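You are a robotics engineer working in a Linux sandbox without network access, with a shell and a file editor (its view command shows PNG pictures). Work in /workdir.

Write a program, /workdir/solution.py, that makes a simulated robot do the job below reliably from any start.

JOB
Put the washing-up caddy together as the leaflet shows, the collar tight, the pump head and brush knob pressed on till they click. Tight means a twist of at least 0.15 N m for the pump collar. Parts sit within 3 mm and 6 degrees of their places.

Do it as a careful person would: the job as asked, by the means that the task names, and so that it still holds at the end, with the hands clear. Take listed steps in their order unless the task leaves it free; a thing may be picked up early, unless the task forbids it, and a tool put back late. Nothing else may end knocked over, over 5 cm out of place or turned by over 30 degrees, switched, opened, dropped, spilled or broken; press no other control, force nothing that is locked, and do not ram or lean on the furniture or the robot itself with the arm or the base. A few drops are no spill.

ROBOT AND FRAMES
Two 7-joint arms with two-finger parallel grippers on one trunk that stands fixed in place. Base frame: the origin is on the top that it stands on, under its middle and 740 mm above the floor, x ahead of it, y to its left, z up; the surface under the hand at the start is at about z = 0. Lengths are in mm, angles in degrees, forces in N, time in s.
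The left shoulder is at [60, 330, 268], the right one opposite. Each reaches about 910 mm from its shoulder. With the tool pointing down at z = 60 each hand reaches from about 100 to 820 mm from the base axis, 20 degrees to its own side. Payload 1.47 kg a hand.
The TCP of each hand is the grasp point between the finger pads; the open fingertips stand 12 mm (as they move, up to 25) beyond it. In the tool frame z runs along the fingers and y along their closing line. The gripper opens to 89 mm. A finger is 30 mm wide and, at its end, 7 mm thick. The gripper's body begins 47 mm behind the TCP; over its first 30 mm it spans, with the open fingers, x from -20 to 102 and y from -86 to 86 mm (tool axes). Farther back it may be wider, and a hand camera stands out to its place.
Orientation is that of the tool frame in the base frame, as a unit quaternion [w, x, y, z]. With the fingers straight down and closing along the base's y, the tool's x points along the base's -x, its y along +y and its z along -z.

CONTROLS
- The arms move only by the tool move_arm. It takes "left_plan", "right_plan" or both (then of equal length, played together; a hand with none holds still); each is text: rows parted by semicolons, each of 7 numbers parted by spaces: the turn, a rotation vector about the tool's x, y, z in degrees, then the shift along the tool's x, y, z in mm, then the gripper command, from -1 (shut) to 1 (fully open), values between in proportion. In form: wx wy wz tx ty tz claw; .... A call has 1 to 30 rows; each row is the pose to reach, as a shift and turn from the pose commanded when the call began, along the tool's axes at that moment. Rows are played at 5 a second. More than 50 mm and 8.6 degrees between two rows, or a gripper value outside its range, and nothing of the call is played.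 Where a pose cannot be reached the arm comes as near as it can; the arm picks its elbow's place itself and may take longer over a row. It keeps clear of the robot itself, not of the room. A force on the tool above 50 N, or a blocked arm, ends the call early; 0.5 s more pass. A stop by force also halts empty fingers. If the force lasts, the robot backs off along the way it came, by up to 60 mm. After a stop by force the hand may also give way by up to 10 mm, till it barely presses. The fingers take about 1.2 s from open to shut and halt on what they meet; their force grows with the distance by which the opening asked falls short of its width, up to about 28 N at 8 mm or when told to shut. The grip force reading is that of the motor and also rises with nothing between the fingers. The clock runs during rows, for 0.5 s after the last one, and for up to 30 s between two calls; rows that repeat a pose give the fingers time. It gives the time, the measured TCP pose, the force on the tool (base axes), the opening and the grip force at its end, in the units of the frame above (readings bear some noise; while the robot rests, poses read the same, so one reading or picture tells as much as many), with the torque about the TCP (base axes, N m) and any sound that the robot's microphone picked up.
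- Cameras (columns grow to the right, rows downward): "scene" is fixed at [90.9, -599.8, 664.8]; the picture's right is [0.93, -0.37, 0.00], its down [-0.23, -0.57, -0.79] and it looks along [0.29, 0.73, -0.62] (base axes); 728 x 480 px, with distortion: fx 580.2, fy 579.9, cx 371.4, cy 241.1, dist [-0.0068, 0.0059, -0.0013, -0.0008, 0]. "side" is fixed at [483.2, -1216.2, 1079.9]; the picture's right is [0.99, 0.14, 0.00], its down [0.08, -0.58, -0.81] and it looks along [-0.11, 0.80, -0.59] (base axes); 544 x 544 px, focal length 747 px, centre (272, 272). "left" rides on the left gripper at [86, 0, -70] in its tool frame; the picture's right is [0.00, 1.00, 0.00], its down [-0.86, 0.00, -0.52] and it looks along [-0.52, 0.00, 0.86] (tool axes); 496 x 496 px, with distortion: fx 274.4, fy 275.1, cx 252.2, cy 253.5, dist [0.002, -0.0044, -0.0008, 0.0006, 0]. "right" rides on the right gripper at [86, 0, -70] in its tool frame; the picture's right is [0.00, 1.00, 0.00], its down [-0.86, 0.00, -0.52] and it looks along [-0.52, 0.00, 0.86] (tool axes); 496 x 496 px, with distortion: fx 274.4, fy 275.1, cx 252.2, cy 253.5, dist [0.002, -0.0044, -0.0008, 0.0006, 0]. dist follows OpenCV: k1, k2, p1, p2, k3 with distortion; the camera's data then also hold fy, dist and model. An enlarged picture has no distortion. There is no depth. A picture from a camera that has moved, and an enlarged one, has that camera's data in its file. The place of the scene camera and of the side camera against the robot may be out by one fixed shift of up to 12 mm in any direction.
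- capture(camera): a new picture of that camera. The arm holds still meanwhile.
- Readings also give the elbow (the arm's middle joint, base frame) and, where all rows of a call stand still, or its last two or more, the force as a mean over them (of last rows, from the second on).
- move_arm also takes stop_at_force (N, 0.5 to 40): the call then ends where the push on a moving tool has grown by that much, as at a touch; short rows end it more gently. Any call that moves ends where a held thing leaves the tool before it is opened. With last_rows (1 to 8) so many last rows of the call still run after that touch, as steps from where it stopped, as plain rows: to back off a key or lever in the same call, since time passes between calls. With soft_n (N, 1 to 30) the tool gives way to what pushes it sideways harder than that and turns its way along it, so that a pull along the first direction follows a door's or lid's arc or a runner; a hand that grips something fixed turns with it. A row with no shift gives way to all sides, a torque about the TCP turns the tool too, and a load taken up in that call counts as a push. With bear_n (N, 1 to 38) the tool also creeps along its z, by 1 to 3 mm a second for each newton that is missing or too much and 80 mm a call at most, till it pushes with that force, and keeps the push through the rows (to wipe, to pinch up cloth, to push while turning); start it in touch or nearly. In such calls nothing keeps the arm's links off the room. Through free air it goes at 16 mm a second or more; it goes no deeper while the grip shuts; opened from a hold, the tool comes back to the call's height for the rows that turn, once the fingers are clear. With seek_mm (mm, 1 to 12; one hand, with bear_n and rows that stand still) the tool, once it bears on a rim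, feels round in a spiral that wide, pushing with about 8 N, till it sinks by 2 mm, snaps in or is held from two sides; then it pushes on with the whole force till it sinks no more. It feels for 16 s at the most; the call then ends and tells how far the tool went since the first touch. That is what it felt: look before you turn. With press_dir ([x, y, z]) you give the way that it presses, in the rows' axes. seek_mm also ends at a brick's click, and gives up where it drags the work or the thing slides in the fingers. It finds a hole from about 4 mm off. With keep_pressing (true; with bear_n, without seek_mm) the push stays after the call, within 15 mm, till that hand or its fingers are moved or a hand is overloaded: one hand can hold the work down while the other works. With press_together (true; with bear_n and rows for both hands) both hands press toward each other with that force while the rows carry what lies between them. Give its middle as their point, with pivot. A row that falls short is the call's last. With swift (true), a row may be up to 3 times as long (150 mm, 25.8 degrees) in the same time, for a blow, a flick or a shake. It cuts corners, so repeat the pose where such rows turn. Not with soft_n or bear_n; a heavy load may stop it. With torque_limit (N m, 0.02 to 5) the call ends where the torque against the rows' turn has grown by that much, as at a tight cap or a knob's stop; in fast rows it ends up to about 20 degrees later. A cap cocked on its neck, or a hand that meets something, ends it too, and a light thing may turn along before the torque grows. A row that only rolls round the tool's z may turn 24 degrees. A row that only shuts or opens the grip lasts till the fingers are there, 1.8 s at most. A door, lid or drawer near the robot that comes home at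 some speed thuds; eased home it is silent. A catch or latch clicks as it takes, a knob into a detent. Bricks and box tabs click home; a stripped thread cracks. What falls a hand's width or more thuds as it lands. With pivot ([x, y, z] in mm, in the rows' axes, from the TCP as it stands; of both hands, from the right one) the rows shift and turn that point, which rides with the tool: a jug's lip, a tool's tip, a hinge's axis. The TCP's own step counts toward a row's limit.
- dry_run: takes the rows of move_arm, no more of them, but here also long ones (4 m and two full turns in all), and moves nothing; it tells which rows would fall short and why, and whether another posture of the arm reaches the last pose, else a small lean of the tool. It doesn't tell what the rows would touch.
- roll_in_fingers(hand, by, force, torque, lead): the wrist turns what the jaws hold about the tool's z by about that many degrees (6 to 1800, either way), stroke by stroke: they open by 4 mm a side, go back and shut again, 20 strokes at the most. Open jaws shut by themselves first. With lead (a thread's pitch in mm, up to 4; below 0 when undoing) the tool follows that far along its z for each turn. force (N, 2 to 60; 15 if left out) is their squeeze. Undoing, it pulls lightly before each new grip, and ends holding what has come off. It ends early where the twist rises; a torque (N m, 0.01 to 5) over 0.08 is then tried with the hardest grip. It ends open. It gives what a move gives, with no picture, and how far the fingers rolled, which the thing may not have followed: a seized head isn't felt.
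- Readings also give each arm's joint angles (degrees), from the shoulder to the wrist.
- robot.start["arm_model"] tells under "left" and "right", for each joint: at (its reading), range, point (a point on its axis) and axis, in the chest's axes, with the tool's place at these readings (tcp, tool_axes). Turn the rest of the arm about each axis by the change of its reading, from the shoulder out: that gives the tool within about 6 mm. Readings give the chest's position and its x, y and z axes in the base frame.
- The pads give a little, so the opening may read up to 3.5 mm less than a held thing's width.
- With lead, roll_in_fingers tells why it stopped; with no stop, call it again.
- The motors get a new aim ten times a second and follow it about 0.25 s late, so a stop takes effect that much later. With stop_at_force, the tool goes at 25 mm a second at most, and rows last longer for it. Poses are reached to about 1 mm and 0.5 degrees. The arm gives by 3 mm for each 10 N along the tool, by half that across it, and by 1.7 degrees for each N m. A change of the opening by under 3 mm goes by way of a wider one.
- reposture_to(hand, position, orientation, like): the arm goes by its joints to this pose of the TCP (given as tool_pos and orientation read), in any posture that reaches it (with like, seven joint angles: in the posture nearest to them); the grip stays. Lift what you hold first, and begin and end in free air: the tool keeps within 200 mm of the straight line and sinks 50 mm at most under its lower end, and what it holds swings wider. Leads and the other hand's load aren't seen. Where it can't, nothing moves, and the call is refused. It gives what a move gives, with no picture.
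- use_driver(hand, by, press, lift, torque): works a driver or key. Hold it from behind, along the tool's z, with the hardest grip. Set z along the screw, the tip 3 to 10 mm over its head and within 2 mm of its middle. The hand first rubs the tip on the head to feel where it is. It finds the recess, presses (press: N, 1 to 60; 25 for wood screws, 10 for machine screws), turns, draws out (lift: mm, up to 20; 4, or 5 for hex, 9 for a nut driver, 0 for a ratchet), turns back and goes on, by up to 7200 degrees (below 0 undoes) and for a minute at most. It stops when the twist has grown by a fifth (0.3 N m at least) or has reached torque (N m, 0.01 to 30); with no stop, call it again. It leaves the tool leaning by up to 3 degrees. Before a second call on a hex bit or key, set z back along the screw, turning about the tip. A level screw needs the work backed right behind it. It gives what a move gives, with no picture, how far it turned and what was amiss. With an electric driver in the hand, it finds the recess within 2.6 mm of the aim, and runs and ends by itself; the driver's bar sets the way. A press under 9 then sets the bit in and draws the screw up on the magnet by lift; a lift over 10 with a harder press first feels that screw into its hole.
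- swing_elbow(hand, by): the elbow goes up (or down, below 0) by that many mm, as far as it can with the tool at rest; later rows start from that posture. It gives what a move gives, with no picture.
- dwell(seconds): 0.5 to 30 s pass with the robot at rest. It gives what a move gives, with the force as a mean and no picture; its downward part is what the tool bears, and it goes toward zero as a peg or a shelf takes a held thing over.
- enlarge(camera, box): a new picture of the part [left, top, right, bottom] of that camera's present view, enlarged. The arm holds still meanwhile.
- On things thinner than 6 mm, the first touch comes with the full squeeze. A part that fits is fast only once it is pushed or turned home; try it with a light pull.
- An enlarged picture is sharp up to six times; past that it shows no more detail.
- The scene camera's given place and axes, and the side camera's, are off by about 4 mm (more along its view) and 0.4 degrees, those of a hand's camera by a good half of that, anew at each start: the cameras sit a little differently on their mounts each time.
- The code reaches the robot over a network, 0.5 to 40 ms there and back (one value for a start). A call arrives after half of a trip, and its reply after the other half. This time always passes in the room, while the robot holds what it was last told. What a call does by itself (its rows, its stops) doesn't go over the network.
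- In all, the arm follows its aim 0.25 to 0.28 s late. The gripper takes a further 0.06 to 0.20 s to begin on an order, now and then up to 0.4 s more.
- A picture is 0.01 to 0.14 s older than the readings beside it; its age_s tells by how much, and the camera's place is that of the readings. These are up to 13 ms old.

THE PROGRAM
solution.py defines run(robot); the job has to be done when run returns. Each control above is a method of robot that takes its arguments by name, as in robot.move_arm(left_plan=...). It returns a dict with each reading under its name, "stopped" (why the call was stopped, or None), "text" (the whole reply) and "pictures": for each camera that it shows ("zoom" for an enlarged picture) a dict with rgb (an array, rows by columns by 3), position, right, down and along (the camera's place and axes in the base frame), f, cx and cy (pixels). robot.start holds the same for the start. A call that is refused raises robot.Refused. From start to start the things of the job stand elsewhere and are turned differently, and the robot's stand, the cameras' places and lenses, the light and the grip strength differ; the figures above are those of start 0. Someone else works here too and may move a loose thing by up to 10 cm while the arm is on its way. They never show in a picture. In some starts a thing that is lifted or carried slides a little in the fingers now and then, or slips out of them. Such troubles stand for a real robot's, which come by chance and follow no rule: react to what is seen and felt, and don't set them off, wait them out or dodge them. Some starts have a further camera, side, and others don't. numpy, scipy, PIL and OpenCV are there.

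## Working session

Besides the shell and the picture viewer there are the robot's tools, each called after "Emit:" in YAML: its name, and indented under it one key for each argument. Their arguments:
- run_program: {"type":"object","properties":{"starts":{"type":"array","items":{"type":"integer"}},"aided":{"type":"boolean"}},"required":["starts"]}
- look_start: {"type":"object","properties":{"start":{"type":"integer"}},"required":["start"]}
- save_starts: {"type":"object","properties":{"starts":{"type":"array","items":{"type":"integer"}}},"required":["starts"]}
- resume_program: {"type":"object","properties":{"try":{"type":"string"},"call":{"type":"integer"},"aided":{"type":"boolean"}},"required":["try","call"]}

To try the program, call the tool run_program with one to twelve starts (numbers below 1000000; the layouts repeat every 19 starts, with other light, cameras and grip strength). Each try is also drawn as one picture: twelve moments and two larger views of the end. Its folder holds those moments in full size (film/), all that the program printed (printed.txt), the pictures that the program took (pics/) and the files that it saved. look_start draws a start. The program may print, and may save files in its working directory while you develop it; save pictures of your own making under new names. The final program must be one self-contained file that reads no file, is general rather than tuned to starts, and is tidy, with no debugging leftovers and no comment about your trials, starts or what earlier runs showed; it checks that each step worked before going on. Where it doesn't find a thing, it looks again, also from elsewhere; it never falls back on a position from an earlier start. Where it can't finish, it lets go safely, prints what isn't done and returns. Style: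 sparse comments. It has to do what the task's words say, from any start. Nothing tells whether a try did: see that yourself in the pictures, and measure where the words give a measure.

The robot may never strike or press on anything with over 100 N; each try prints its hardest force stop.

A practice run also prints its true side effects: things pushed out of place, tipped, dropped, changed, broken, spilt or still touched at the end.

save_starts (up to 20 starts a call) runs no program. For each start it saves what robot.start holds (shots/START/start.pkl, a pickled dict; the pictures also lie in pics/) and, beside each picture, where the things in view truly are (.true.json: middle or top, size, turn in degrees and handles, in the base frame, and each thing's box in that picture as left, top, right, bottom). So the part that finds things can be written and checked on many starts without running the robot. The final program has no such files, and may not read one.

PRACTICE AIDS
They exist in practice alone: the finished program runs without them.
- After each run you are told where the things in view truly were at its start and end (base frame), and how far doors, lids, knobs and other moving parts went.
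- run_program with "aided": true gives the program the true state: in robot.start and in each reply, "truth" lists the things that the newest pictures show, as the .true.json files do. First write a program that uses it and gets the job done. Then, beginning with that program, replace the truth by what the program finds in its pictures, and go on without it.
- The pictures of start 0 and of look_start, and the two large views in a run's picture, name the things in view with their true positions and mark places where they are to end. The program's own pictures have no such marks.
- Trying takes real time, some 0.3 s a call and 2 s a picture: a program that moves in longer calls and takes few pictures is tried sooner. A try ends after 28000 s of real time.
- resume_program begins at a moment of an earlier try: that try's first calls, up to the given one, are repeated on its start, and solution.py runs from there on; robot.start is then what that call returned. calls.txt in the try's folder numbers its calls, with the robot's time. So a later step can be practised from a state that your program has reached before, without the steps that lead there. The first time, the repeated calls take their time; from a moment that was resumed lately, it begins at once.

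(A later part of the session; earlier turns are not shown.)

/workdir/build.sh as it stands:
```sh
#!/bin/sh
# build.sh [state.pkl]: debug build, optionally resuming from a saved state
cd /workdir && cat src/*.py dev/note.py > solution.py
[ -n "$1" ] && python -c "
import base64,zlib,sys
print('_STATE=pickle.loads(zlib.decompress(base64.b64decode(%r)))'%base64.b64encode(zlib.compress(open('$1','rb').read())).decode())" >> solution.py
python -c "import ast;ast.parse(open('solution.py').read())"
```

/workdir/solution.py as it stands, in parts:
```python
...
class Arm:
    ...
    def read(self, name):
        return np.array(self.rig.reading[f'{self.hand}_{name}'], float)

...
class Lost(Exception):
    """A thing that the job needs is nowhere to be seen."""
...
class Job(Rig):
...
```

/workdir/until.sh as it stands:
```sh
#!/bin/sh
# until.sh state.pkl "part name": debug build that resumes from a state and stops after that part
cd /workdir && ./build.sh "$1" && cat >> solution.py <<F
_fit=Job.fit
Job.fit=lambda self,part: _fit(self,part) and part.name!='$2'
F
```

View /workdir/runs/041_start107/film.png

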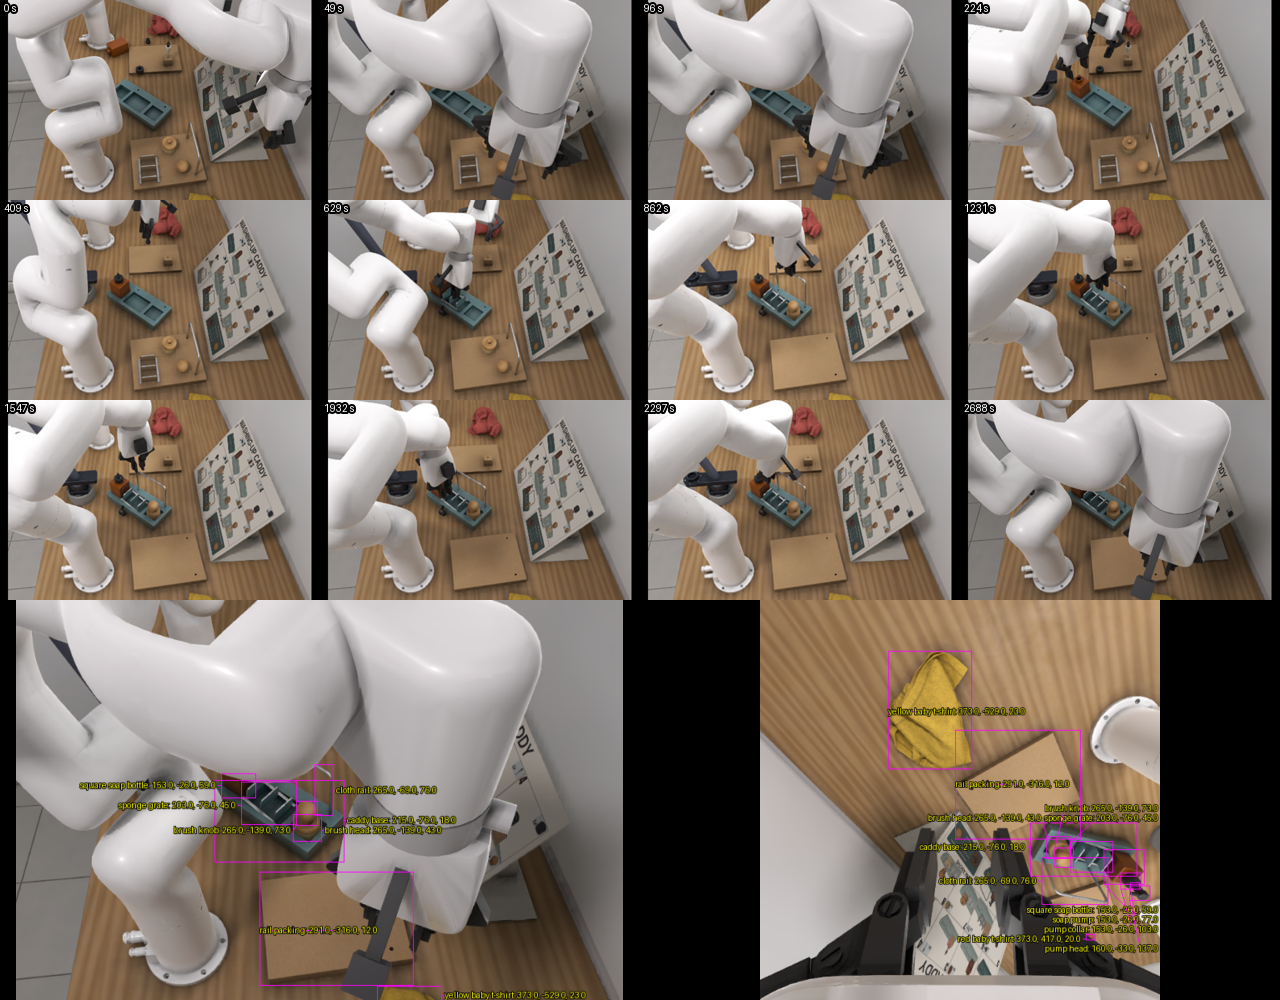

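```bash
cd /workdir && cat > dev/pm.py <<'E'
import sys,cv2,numpy as np,json
run=sys.argv[1];S=int(sys.argv[2]);C=int(sys.argv[3]);ims=[]
for k in sys.argv[4:]:
    im=cv2.resize(cv2.imread(f'/workdir/runs/{run}/pics/{int(k):03d}_zoom.png'),(S,S),interpolation=cv2.INTER_AREA)
    cv2.putText(im,k,(4,20),0,0.7,(0,255,255),2);ims.append(im)
ims+=[0*ims[0]]*(-len(ims)%C)
cv2.imwrite('/workdir/v/m.png',np.vstack([np.hstack(ims[i:i+C]) for i in range(0,len(ims),C)]))
E
python dev/pm.py 041_start107 260 6 238 239 260 261 267 268 278 287 288 307 308 315 316 322 323 342 343 361 362 389 392 395 399 403 417 418 436 437 446 449; cat runs/041_start107/pics/260_zoom.json | head -c 600
```

```text
{"position": [79.1, 15.2, 254.6], "right": [0.5048, 0.8632, 0.0021], "down": [0.7401, -0.434, 0.5138], "along": [0.4444, -0.2578, -0.8579], "f": 806.6, "cx": 248.8, "cy": 148.0, "age_s": 0.038}
```

View /workdir/v/m.png

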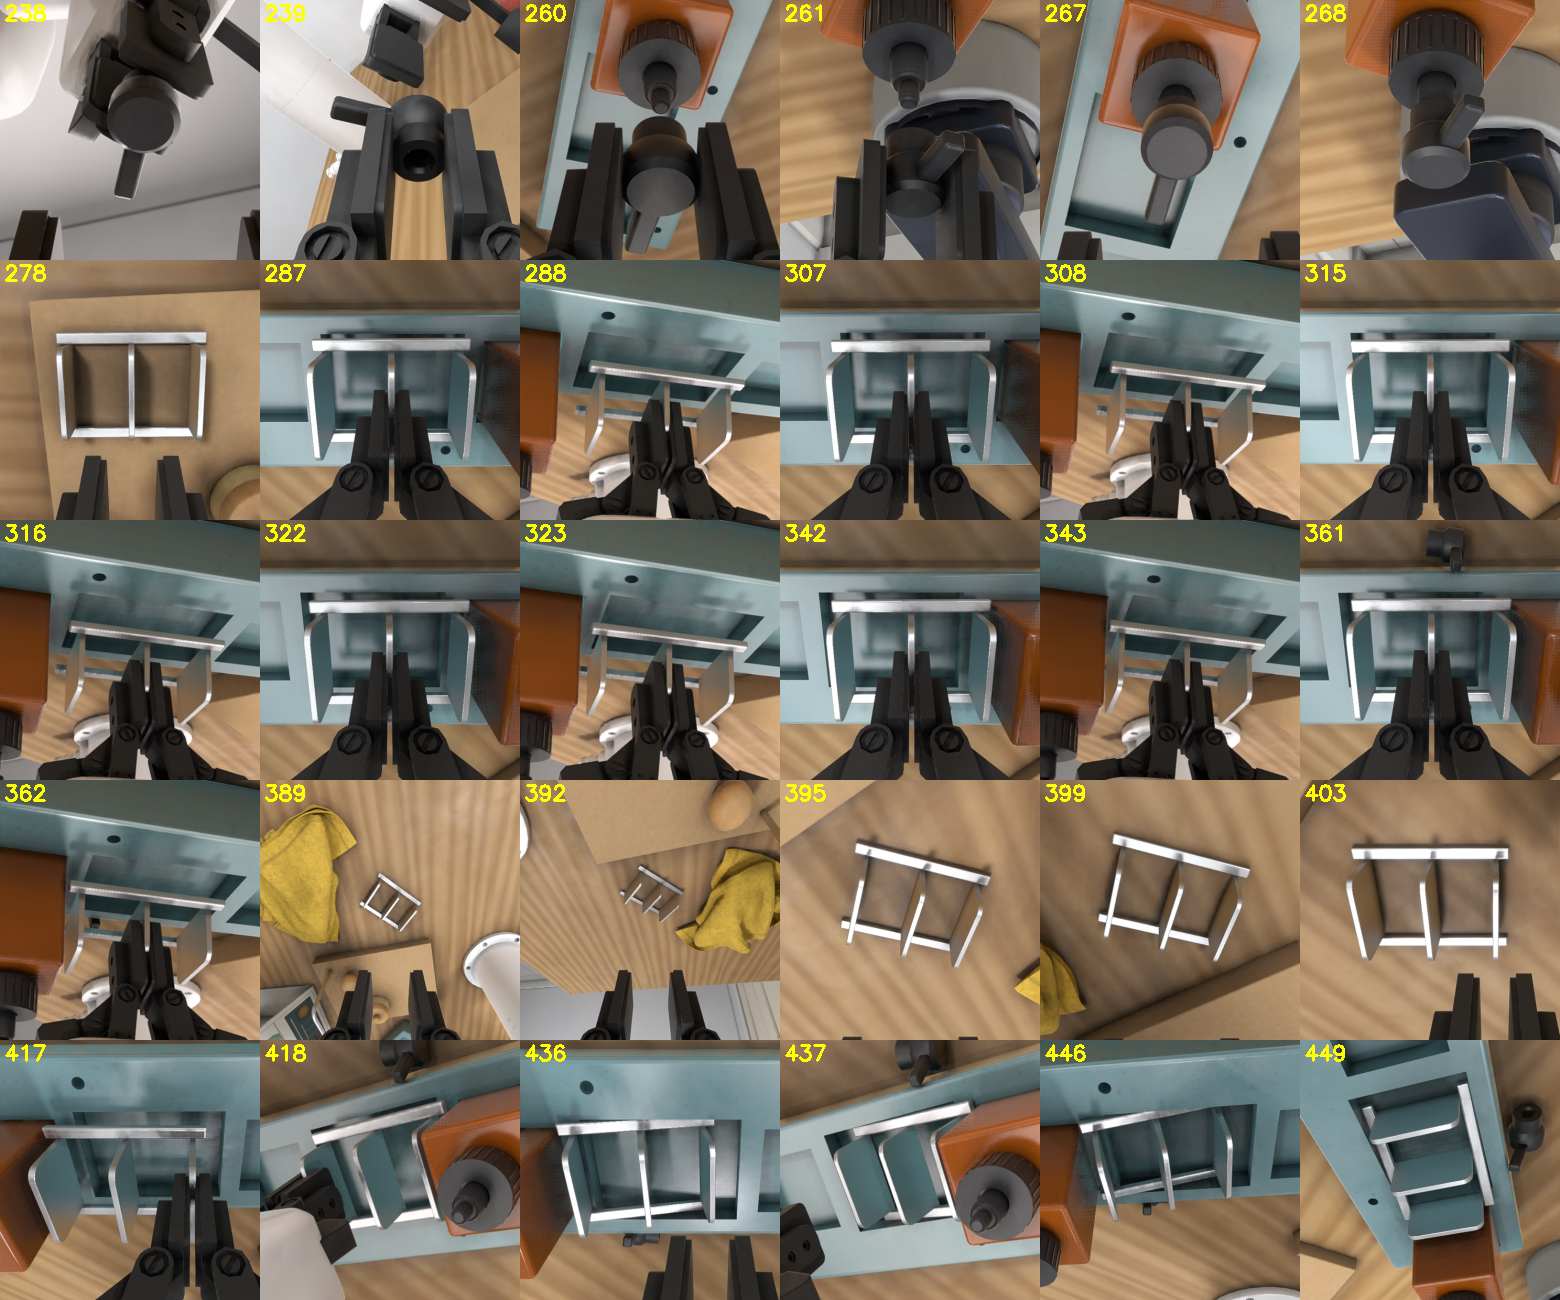

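```bash
cd /workdir && ./until.sh "" grate && cat >> solution.py <<'E'
_pd=Job.put_down
def _stop(self,arm):
    if arm.part.name=='grate': raise SystemExit
    return _pd(self,arm)
Job.put_down=lambda self,arm: (_ for _ in ()).throw(Lost('debug stop')) if arm.part.name=='grate' and not hasattr(self,'stopped') and not setattr(self,'stopped',1) else _pd(self,arm)
E
python -c "import ast;ast.parse(open('/workdir/solution.py').read())"
```

```text
(no output)
```

Emit:
run_program:
  starts: [107,126]
  aided: true

```text
start 107: the program ran to its end; ended at 1189 s after 2152 calls; force stops 0; side effects: none; picture: runs/042_start107/film.png
truly, at the start (base frame, mm): caddy base middle [216.0, -76.0, 18.0], turned -45.0 degrees; square soap bottle middle [135.0, 243.0, 26.0], turned -60.0 degrees; soap pump middle [351.0, 133.0, 74.0], turned -92.0 degrees; sponge grate middle [231.0, -349.0, 40.0], turned 90.0 degrees; brush head middle [305.0, -276.0, 44.0], turned -88.0 degrees; cloth rail middle [371.0, -313.0, 67.0], turned 2.0 degrees; pump collar middle [230.0, 97.0, 23.0], turned -107.0 degrees; pump head middle [278.0, 305.0, 12.0], turned 97.0 degrees; brush knob middle [334.0, -358.0, 43.0], turned -76.0 degrees; leaflet middle [540.0, -129.0, 133.0], turned -93.0 degrees; yellow baby t-shirt middle [373.0, -529.0, 23.0], its own corners (two of the hem, then the upper outer ends) [[429.0, -578.0, 35.0], [277.0, -580.0, 2.0], [359.0, -434.0, 1.0], [448.0, -561.0, 27.0]], the middle of its top edge [440.0, -575.0, 2.0], 25% lying open; pump packing middle [297.0, 174.0, 24.0], turned -92.0 degrees; rail packing middle [291.0, -316.0, 12.0], turned -88.0 degrees
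truly, at the end (base frame, mm): caddy base middle [216.0, -76.0, 18.0], turned -45.0 degrees; square soap bottle middle [153.0, -26.0, 59.0], turned -44.0 degrees; soap pump middle [153.0, -25.0, 77.0], turned -109.0 degrees; sponge grate middle [231.0, -349.0, 40.0], turned 90.0 degrees; brush head middle [305.0, -276.0, 44.0], turned -88.0 degrees; cloth rail middle [371.0, -313.0, 67.0], turned 2.0 degrees; pump collar middle [153.0, -26.0, 103.0], turned -107.0 degrees; pump head middle [391.0, -90.0, 12.0], turned 73.0 degrees; brush knob middle [334.0, -358.0, 43.0], turned -76.0 degrees; yellow baby t-shirt middle [373.0, -529.0, 23.0], its own corners (two of the hem, then the upper outer ends) [[429.0, -578.0, 35.0], [277.0, -580.0, 2.0], [359.0, -434.0, 1.0], [448.0, -561.0, 27.0]], the middle of its top edge [440.0, -575.0, 2.0], 25% lying open; red baby t-shirt middle [373.0, 417.0, 20.0], its own corners (two of the hem, then the upper outer ends) [[329.0, 438.0, 1.0], [361.0, 434.0, 2.0], [311.0, 447.0, 3.0], [404.0, 363.0, 1.0]], the middle of its top edge [380.0, 486.0, 2.0], 28% lying open; rail packing middle [291.0, -316.0, 12.0], turned -88.0 degrees
Stopping: RecursionError('maximum recursion depth exceeded')
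Not done: pump head, grate, brush head, knob, rail

start 126: the program ran to its end; ended at 565 s after 287 calls; force stops 0; side effects: none; picture: runs/042_start126/film.png
truly, at the start (base frame, mm): caddy base middle [216.0, -76.0, 18.0], turned -45.0 degrees; square soap bottle middle [135.0, 243.0, 26.0], turned -60.0 degrees; soap pump middle [351.0, 133.0, 74.0], turned -92.0 degrees; sponge grate middle [231.0, -349.0, 40.0], turned 90.0 degrees; brush head middle [305.0, -276.0, 44.0], turned -88.0 degrees; cloth rail middle [371.0, -313.0, 67.0], turned 2.0 degrees; pump collar middle [230.0, 97.0, 23.0], turned -107.0 degrees; pump head middle [278.0, 305.0, 12.0], turned 97.0 degrees; brush knob middle [334.0, -358.0, 43.0], turned -76.0 degrees; leaflet middle [540.0, -129.0, 133.0], turned -93.0 degrees; yellow baby t-shirt middle [373.0, -529.0, 23.0], its own corners (two of the hem, then the upper outer ends) [[429.0, -578.0, 35.0], [277.0, -580.0, 2.0], [359.0, -434.0, 1.0], [448.0, -561.0, 27.0]], the middle of its top edge [440.0, -575.0, 2.0], 25% lying open; rail packing middle [291.0, -316.0, 12.0], turned -88.0 degrees; pump packing middle [297.0, 174.0, 24.0], turned -92.0 degrees
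truly, at the end (base frame, mm): caddy base middle [216.0, -76.0, 18.0], turned -45.0 degrees; square soap bottle middle [152.0, -25.0, 59.0], turned 135.0 degrees; soap pump middle [152.0, -26.0, 77.0], turned -124.0 degrees; sponge grate middle [209.0, -83.0, 37.0], turned 135.0 degrees; brush head middle [305.0, -276.0, 44.0], turned -88.0 degrees; cloth rail middle [371.0, -313.0, 67.0], turned 2.0 degrees; pump collar middle [152.0, -25.0, 103.0], turned -104.0 degrees; pump head middle [159.0, -33.0, 136.0], turned -44.0 degrees; brush knob middle [334.0, -358.0, 43.0], turned -76.0 degrees; yellow baby t-shirt middle [373.0, -529.0, 23.0], its own corners (two of the hem, then the upper outer ends) [[429.0, -578.0, 35.0], [277.0, -580.0, 2.0], [359.0, -434.0, 1.0], [448.0, -561.0, 27.0]], the middle of its top edge [440.0, -575.0, 2.0], 25% lying open; red baby t-shirt middle [373.0, 417.0, 20.0], its own corners (two of the hem, then the upper outer ends) [[329.0, 438.0, 1.0], [361.0, 434.0, 2.0], [311.0, 447.0, 3.0], [404.0, 363.0, 1.0]], the middle of its top edge [380.0, 486.0, 2.0], 28% lying open; rail packing middle [291.0, -316.0, 12.0], turned -88.0 degrees
Trying again: the bottle has shifted in the fingers
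Trying again: the left arm finds no way to its work
Not done: brush head, knob, rail
```

```bash
cd /workdir && cp dev/final_a.py solution.py; for s in 107 126; do grep -E "calibrated|grate|parent base|pump head|>>" runs/042_start$s/notes.txt | cut -c1-200 | head -60; echo; done
```

```text
#2 c54 101s calibrated base 0.17 [215.9 -75.8   0. ] z[  0   0 100] x-45[array([-2.6, -0.3,  2.3,  0.7, -1.1,  1.8]), array([ 0.3,  0.4, -1.7,  1.4, -2.4,  0.7])]
#9 c63 159s search pump head 0.70 [279.5 295.3  23. ] z[   0    0 -100] x98
#10 c69 199s confirm pump head 0.71 [279.2 295.5  23. ] z[   0    0 -100] x97
#11 c69 203s search grate 0.75 [ 231.6 -349.6   24. ] z[  0   0 100] x90
#19 c102 320s parent base 0.53 d[ 0.7 -1.2 -0. ] r[-0. -0.  0.]
#39 c176 607s pick pump head 155.60 [279.2 295.5 109.6] z[   0    0 -100] x22 right w16.9 tilt180 c57
#40 c180 618s take pump head 0.70 [279.  294.7  23. ] z[   0    0 -100] x97
#41 c191 650s hand over pump head 6.00 [304.7  94.3 181.9] z[   0 -100    0] x0 left w22 tilt0 c356
>> Stopping: RecursionError('maximum recursion depth exceeded')
>> Not done: pump head, grate, brush head, knob, rail

#2 c54 104s calibrated base 0.19 [215.5 -76.9  -0. ] z[  0   0 100] x-45[array([-1.9, -1.6, -1.9, -0.9,  2.4,  1.6]), array([-0.2,  1.7, -3.5, -2.3,  0.7,  1. ])]
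#9 c63 167s search pump head 0.70 [279.  294.3  23. ] z[   0    0 -100] x98
#10 c70 209s confirm pump head 0.72 [278.9 294.4  23. ] z[   0    0 -100] x97
#11 c70 213s search grate 0.73 [ 230.5 -350.2   24. ] z[  0   0 100] x90
>> Trying again: the bottle has shifted in the fingers
#21 c109 348s parent base 0.57 d[ 0.3 -0.2 -0. ] r[-0. -0. -0.]
#41 c184 632s pick pump head 155.60 [278.9 294.4 109.6] z[   0    0 -100] x22 right w16.9 tilt180 c55
#42 c188 641s take pump head 0.70 [279.2 294.5  23. ] z[   0    0 -100] x97
#43 c199 668s hand over pump head 6.00 [304.7  94.3 181.9] z[   0 -100    0] x0 left w22 tilt0 c355
>> Trying again: the left arm finds no way to its work
#44 c212 699s hand over pump head 6.00 [304.7  94.3 181.9] z[   0 -100    0] x0 left w22 tilt0 c324
#45 c217 710s in hand pump head 0.69 d[0.3 0.1 0.5] r[-1.   1.1  0.4]
#47 c238 765s in hand pump head 0.56 d[ 0.4 -0.7 -1.8] r[0.6 1.2 2.7]
#48 c240 772s lowered pump head 5.53 d[ 0.5 -0.2  5.5] r[-0.2  0.1  0.2] 
#49 c242 780s pushed pump head -4.17 d[ 0.5 -0.2 -4.2] r[-0.2 -0.   0.2] 
#50 c246 786s verify pump head 0.59 d[-0.1  0.3  0.1] r[1.1 0.7 1. ]
#51 c246 788s pick grate 30.07 [ 259.3 -350.3  130.4] z[-26   0 -97] x180 right w2.6 tilt15 c124
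#52 c255 804s take grate 0.74 [ 231.5 -350.    24. ] z[  0   0 100] x90
#53 c265 826s parent base 0.53 d[ 0.3 -0.2  0. ] r[-0. -0.  0.]
#54 c265 826s in hand grate 0.68 d[ 1.3  0.  -3.4] r[ 2. -2.  0.]
#55 c267 833s lowered grate 0.37 d[-0.1  0.1  0.4] r[ 0.1 -0.   0.1] 
#56 c271 840s verify grate 0.73 d[-0.2 -0.3  0.1] r[ 0.4 -0.5  0.2]
>> Not done: brush head, knob, rail
```

```bash
cd /workdir && ls && cmp solution.py dev/final_a.py && wc -l src/* solution.py && ls runs | tail -5 && ps aux | grep -v grep | grep python | head
```

```text
build.sh
buildd.sh
buildf.sh
dev
last.sh
mont.py
pics
runs
shots
solution.py
src
start0
until.sh
v
   125 src/10_geom.py
    85 src/20_kin.py
   132 src/25_solid.py
    99 src/30_mesh.py
   146 src/40_things.py
   257 src/50_vision.py
   226 src/55_scene.py
   314 src/60_arm.py
   266 src/65_plan.py
   177 src/70_rig.py
   372 src/80_job.py
  2183 solution.py
  4382 total
041_start109
041_start110
041_start111
042_start107
042_start126
```

```bash
cd /workdir && cat src/80_job.py
```

```text
# ---------------------------------------------------------------- the job

TIGHT = 0.25
PECKS = np.vstack([np.zeros((2, 3)), rot(Z, np.arange(6) * 137) @ X * np.linspace(0.7, 1.5, 6)[:, None]])


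class Job(Rig):
    def planner(self, part):
        return Planner(self, part, self.scene.seat(part) @ part.twins)

    @staticmethod
    def come_near(reach):
        """Brings a hand to the start of its straight way in."""
        arm = reach.arm
        arm.other.park()
        if not arm.part:
            arm.grip(reach.opening)
        if not arm.travel(reach.posture, reach.before):
            arm.shun(reach.posture)
            raise Trouble(f'the {arm.hand} arm finds no way to its work')

    def close_on(self, reach, T):
        """Brings the open fingers round the part, which is at T, and shuts them."""
        arm, tool = reach.arm, T @ reach.grasp.tool
        try:
            arm.go(backed(tool, 32), 12)
            arm.feel_to(tool, 4)
        except Trouble:
            arm.shun(reach.posture)
            raise
        arm.grip(0)
        if abs(arm.width - reach.grasp.width) > min(4, reach.grasp.width / 3 + 0.5):
            arm.grip(reach.opening)
            raise Trouble('the fingers did not close on the part')

    def take(self, part, reach):
        """Takes hold of a part that lies still, after a last look at it."""
        arm, planned = reach.arm, part.pose
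        self.come_near(reach)
        view = arm.picture(part.middle, 2 * part.mesh.radius + 30)
        offsets = lattice(steps(5, 1.25), steps(5, 1.25), [0])
        score, T = track(part, planned, [view], self.scene.others(part), offsets, 1.25,
                         about(part.middle, rot(Z, steps(6, 3))), RESTING)
        note('take', part, score, T, views=[view])
        part.sure = False
        if score < SEEN:
            raise Trouble(f'the {part.name} is not where it was')
        part.pose = part.nearest_twin(T, planned)
        off, turned = gap(part.pose @ reach.grasp.tool, planned @ reach.grasp.tool)
        if off > 3 + min(self.setbacks, 3) or turned > 5:
            part.sure = True
            raise Trouble(f'the {part.name} lies differently')
        self.close_on(reach, part.pose)

    def pick(self, part):
        planner = self.planner(part)
        reach = planner.first()
        if not reach:
            return self.sweep(part, *planner.sweep())
        note('pick', part, reach.grasp.cost, reach.before, reach=reach)
        self.take(part, reach)
        arm = reach.arm
        arm.hold(part, reach.grasp)
        arm.go(way_out(arm.load(), shifted(arm.aim, 40 * Z), planner.things + planner.cloths), 6)

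    def sweep(self, part, reach, run):
        """Pushes a part that the fingers cannot get round to where there is more room."""
        if not reach:
            part.sure = False
            raise Trouble(f'there is no way to grasp the {part.name}')
        note('sweep', part, heading(run), reach.before, reach=reach)
        self.take(part, reach)
        reach.arm.move(shifted(reach.arm.aim, run), 3, stop_at_force=5)
        reach.arm.go(backed(reach.arm.aim, STANDOFF), 10)

    def measure_grasp(self, arm, views):
        """Finds how the part sits in the fingers now."""
        part, tool, others = arm.part, arm.tool, self.scene.others()
        expected, pads = tool @ arm.grasp, apply(tool, (tip_reach(arm.width) - 8) * Z)
        stiffness = FREE.copy()
        stiffness[3:, 3:] += 400 * part.flat * (np.eye(3) - np.outer(tool[:3, 1], tool[:3, 1]))
        spins = steps(20 * (part.period == 360), 5)
        for slide, step, swings, rolls in ((3, 1.0, steps(6, 3), [0]),
                                           (16, 2.0, steps(42, 6), steps(20 * (not part.flat), 10))):
            turns = about(pads, (rot(tool[:3, 1], swings)[:, None] @ rot(tool[:3, 2], rolls)).reshape(-1, 3, 3))
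            if step < 2:
                turns = (turns[:, None] @ expected @ turn(Z, spins) @ inv(expected)).reshape(-1, 4, 4)
            offsets = lattice(steps(slide, step), steps(2, step), steps(slide, step)) @ tool[:3, :3].T
            score, T = track(part, expected, views, others, offsets, step, turns, stiffness)
            if score > PLAIN:
                break
        note('in hand', part, score, T, views=views, was=expected)
        if score > SEEN:
            arm.grasp = inv(tool) @ part.nearest_twin(T, expected)
        return score > SEEN

    def hand_over(self, giver):
        part, taker = giver.part, giver.other
        taker.park()
        posture, reach = self.planner(part).meeting(giver, giver.held)
        if not reach or not giver.travel(posture):
            return False
        note('hand over', part, reach.grasp.cost, reach.before, reach=reach)
        planned = giver.grasp
        self.come_near(reach)
        middle = apply(giver.tool @ planned, part.mesh.middle)
        if not self.measure_grasp(giver, [arm.picture(middle, 2 * part.mesh.radius + 40) for arm in self.arms]):
            return False
        off, turned = gap(planned @ reach.grasp.tool, giver.grasp @ reach.grasp.tool)
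        if off > 3 or turned > 4:
            raise Trouble(f'the {part.name} has shifted in the fingers')
        self.close_on(reach, giver.tool @ giver.grasp)
        giver.let_go(min(giver.held_width + 14, 89))
        taker.hold(part, reach.grasp)
        giver.go(backed(giver.aim, 60), 8)
        return True

    def put_down(self, arm):
        """Lays what the hand holds on a free spot of the table."""
        part = arm.part
        taken = self.scene.solids() + self.scene.cloths + STAND + arm.column + arm.other.column
        spots = lattice(np.arange(180, 500, 30), steps(480, 30), [0])
        room = drum(1, 1, 100).at(pose(spots)).clearance(taken, part.mesh.radius + 40)
        spots = spots[np.argsort(0.05 * length(spots - [300, 200 * arm.side, 0]) - room)[:8]]
        depth = max(tip_reach(arm.width), apply(arm.grasp, part.mesh.vertices)[:, 2].max())
        tool = shifted(pose(R=DOWN), (depth + 5) * Z - DOWN @ apply(arm.grasp, part.mesh.middle) * [1, 1, 0])
        goals = pose(spots[:, None], rot(Z, np.arange(0, 360, 45))).reshape(-1, 4, 4) @ tool @ arm.grasp
        goals = goals[part.solids.at(goals).clearance(taken) > 8]
        reach = Planner(self, part, goals).placing(arm, arm.held)
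        if not reach:
            raise Trouble(f'there is no room to put the {part.name} down')
        self.come_near(reach)
        arm.press(shifted(reach.grasp.tool, -12 * Z), 5, 4)
        arm.let_go(min(arm.held_width + 20, 89))
        arm.go(backed(arm.aim, STANDOFF), 10)

    def watch(self, arm, part, lift):
        """Pictures from both hands of a part that is that far over its seat, and of what is under it."""
        middle = apply(self.scene.seat(part), (part.entry + lift) / 2 * Z)
        size = max(2 * part.mesh.radius + 40, part.entry + lift + 50, 110 * (part.parent is self.scene.base))
        return [each.picture(middle + 0.3 * part.mesh.middle[2] * Z, size) for each in (arm, arm.other)]

    def aim(self, arm):
        """Measures the part in the hand and what it goes into; gives the tool's pose with the part in its seat."""
        part, scene = arm.part, self.scene
        parent, views = part.parent, self.watch(arm, part, part.entry + HOVER)
        part.pose, part.sure = arm.tool @ arm.grasp, True
        score, T = track(parent, parent.pose, views, scene.others(parent), lattice(steps(4, 1), steps(4, 1), [0]), 1.0,
                         stiffness=RESTING + np.diag([0, 0, 0, 0, 0, 60]))
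        part.sure = False
        note('parent', parent, score, T, views=views, was=parent.pose)
        self.doubts = 0 if score > SEEN else self.doubts + 1
        if self.doubts:
            if self.doubts % 2 or parent is scene.base:
                scene.base.sure = False
            else:
                self.verify(parent)
            raise Trouble(f'the {parent.name} is not where it was')
        scene.put(parent, parent.nearest_twin(T, parent.pose))
        if self.measure_grasp(arm, views):
            return part.nearest_twin(scene.seat(part), arm.tool @ arm.grasp) @ inv(arm.grasp)
        return None

    @staticmethod
    def insert(arm, tool):
        """Lowers the held part into its seat and pushes it home. Tells whether it went in."""
        part = arm.part

        def short():
            return arm.tool[2, 3] - tool[2, 3]

        arm.feel_to(shifted(tool, (part.entry + 5) * Z), 4)
        for count, spot in enumerate(shifted(tool, PECKS)):
            if count:
                arm.move(shifted(spot, (short() + (1 if part.clicks else 3)) * Z), 2)
            arm.press(shifted(spot, -4 * Z), 2, 4)
            note('lowered', part, short(), arm.tool, was=tool)
            stuck = not part.fast if part.clicks else 1 < short() < part.snug - 2
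            if stuck and part.push:
                arm.push(short(), part.push)
                note('pushed', part, short(), arm.tool, was=tool)
            if part.fast or short() < part.snug / 2:
                return True
        return False

    def oversee(self, arm, tool):
        """Brings the free hand's camera to where it sees the held part over its seat."""
        part, helper, seat = arm.part, arm.other, self.scene.seat(arm.part)
        points = np.vstack([outer_points(part, shifted(seat, lift * Z)) for lift in (part.entry, part.entry + HOVER)])
        points = points[points[:, 2] < seat[2, 3] + part.entry + HOVER + 25]
        work = (tool, backed(tool, STANDOFF), shifted(arm.tool, 60 * Z))
        spare = joined(arm.body(arm.chain.follow(arm.joints, T)) for T in work).grown(8)
        helper.grip(89)
        if not self.look(helper, points, [part.parent], [apply(arm.tool, CAMERA[:3, 3])], elevation=33, spare=spare):
            helper.park()

    def place(self, arm, reach):
        part, tool = arm.part, reach.grasp.tool
        self.come_near(reach)
        for attempt in range(3):
            arm.feel_to(shifted(tool, (part.entry + HOVER) * Z), 6)
            if attempt == 0:
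                self.oversee(arm, tool)
            planned, tool = tool, self.aim(arm)
            if tool is None:
                self.withdraw(arm)
                return self.put_down(arm)
            if np.greater(gap(tool, planned), (4, 4)).any():
                return self.withdraw(arm)
            if self.insert(arm, tool):
                arm.let_go(reach.opening)
                arm.go(backed(arm.aim, STANDOFF), 8)
                self.verify(part, self.watch(arm, part, 0))
                return self.verify(part) if self.need(part) == self.pick else None
        self.withdraw(arm)
        self.put_down(arm)
        raise Trouble(f'the {part.name} does not go in')

    def verify(self, part, views=None):
        """Notes how a part lies in its seat."""
        part.fitted = part.sure = False
        size = 2 * part.mesh.radius + 40
        if not views:
            views = self.inspect(outer_points(part, part.pose), size, [part], elevation=40, distance=max(200, size))
        score, T = self.scene.on_seat(part, views)
        note('verify', part, score, T, views=views, was=self.scene.seat(part))
        if score < SEEN:
            raise Trouble(f'the {part.name} is not in its seat')
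        self.scene.put(part, T)

    def take_from_above(self, part):
        """Grips a seated part about its axis, to turn it."""
        upright = next(grasp for grasp in grasps(part) if grasp.tool[2, 2] < -0.999 and length(grasp.tool[:2, 3]) < 0.1
                       and grasp.tool[2, 3] - tip_reach(grasp.width) > 2.5)
        part.pose = pose(part.pose[:3, 3], rot(Z, heading(part.pose[:3, 0])))
        reaches = self.planner(part).picks(upright)
        if not reaches:
            raise Trouble(f'neither hand reaches the {part.name}')
        self.take(part, reaches[0])
        return reaches[0].arm

    def leave(self, arm, part):
        arm.grip(part.holds[0][0] + 20)
        arm.go(backed(arm.aim, STANDOFF), 10)
        self.verify(part)

    def tighten(self, collar):
        arm = self.take_from_above(collar)
        start = arm.tool[2, 3]
        for _ in range(3):
            reply = arm.call(None, 'roll_in_fingers', hand=arm.hand, by=720, force=15, torque=TIGHT, lead=3)
            note('rolled', collar, start - arm.tool[2, 3], arm.tool, text=reply['stopped'])
            if reply['stopped']:
                break
        collar.pose = shifted(collar.pose, (arm.tool[2, 3] - start) * Z)
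        collar.fast = 'torque' in str(reply['stopped'])
        self.leave(arm, collar)

    def press_home(self, part):
        """Turns a part that is on its stem the right way, and presses it down."""
        arm = self.take_from_above(part)
        _, over, _, askew = self.misfit(part)
        if abs(askew) > 2:
            change = about(part.pose[:3, 3], rot(Z, np.clip(-askew, -60, 60)))
            arm.move(change @ arm.aim, 6, torque_limit=0.3)
            note('turned', part, askew, arm.tool, text=str(self.reading['stopped']) + str(arm.read('torque')))
        if over > 1 or not part.fast:
            arm.push(over, 30)
            note('pushed', part, over, arm.tool)
        part.fast = True
        self.leave(arm, part)

    def withdraw(self, arm):
        obstacles = self.obstacles(arm)
        if arm.load().at(arm.tool).clearance(obstacles) < MARGIN:
            ways = (Z,) if arm.part else (-arm.tool[:3, 2], Z)
            arm.move(way_out(arm.load(), arm.tool, obstacles, ways), 8)

    def misfit(self, part):
        """How far a part is beside and over its place, how far it leans, and how far it is turned."""
        seat = self.scene.seat(part)
        T = part.nearest_twin(part.pose, seat)
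        off = inv(seat) @ T
        return length(off[:2, 3]), off[2, 3] + part.thread, angle(off[:3, 2], Z), heading(off[:3, 0])

    def carry(self, arm):
        reach = arm.firm and self.planner(arm.part).placing(arm, arm.held)
        if reach:
            self.place(arm, reach)
        elif not self.hand_over(arm):
            self.withdraw(arm.other)
            self.put_down(arm)

    def need(self, part):
        """The step that a part needs next if no hand holds it."""
        beside, over, lean, askew = self.misfit(part)
        on = beside < 7 and lean < 6 and over < 2.4 + part.thread + part.clicks * part.entry
        if on and part.thread and not (part.fast and over < 2.4):
            return self.tighten
        if on and part.clicks and not (part.fast and over < 1.8 and abs(askew) < 4):
            return self.press_home
        return self.scene.fit if on and abs(askew) < 5 else self.pick

    def advance(self):
        """Does the next thing that brings the first unfitted part toward its seat."""
        scene = self.scene
        part = next(part for part in scene.parts if not part.fitted)
        holder = next((arm for arm in self.arms if arm.part), None)
        held = holder and holder.part
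        missing = [thing for thing in (scene.base, *scene.parts) if not thing.sure and thing is not held]
        if missing:
            self.locate(missing[0])
        elif part is held:
            self.carry(holder)
        elif held and self.need(part) != scene.fit:
            self.put_down(holder)
        else:
            self.need(part)(part)

    def persist(self, action, done, tries):
        self.setbacks = 0
        for _ in range(tries):
            if done():
                return True
            try:
                action()
            except (Trouble, self.robot.Refused) as trouble:
                print(f'Trying again: {trouble}')
                self.setbacks += 1
                self.recover()
        return done()

    def recover(self):
        for arm in sorted(2 * self.arms, key=lambda arm: arm.part is not None):
            try:
                self.withdraw(arm)
            except (Trouble, self.robot.Refused) as trouble:
                print(f'While drawing back: {trouble}')

    def fit(self, part):
        return self.persist(self.advance, lambda: part.fitted, 24)

    def assemble(self):
        """Fits the parts in their order, and sees at the end that those pressed on have stayed on."""
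        parts = self.scene.parts
        if self.persist(self.take_stock, lambda: parts[-1].sure, 3) and all(map(self.fit, parts)):
            for part in parts:
                if part.clicks:
                    self.persist(lambda: self.verify(part), lambda: False, 1)
                    self.fit(part)

    def finish(self):
        self.recover()
        for thing in self.scene.things:
            thing.sure = thing.pose is not None and all(arm.part is not thing for arm in self.arms)
        for arm in self.arms:
            self.persist(lambda: self.put_down(arm), lambda: not arm.part, 2)
        for arm in self.arms:
            self.persist(arm.park, lambda: arm.parked, 2)


def run(robot):
    job = Job(robot)
    try:
        job.assemble()
    except Exception as reason:
        print(f'Stopping: {reason!r}')
    job.finish()
    missing = [part.name for part in job.scene.parts if not part.fitted]
    print(f'Not done: {", ".join(missing)}' if missing else 'The caddy is put together.')
```

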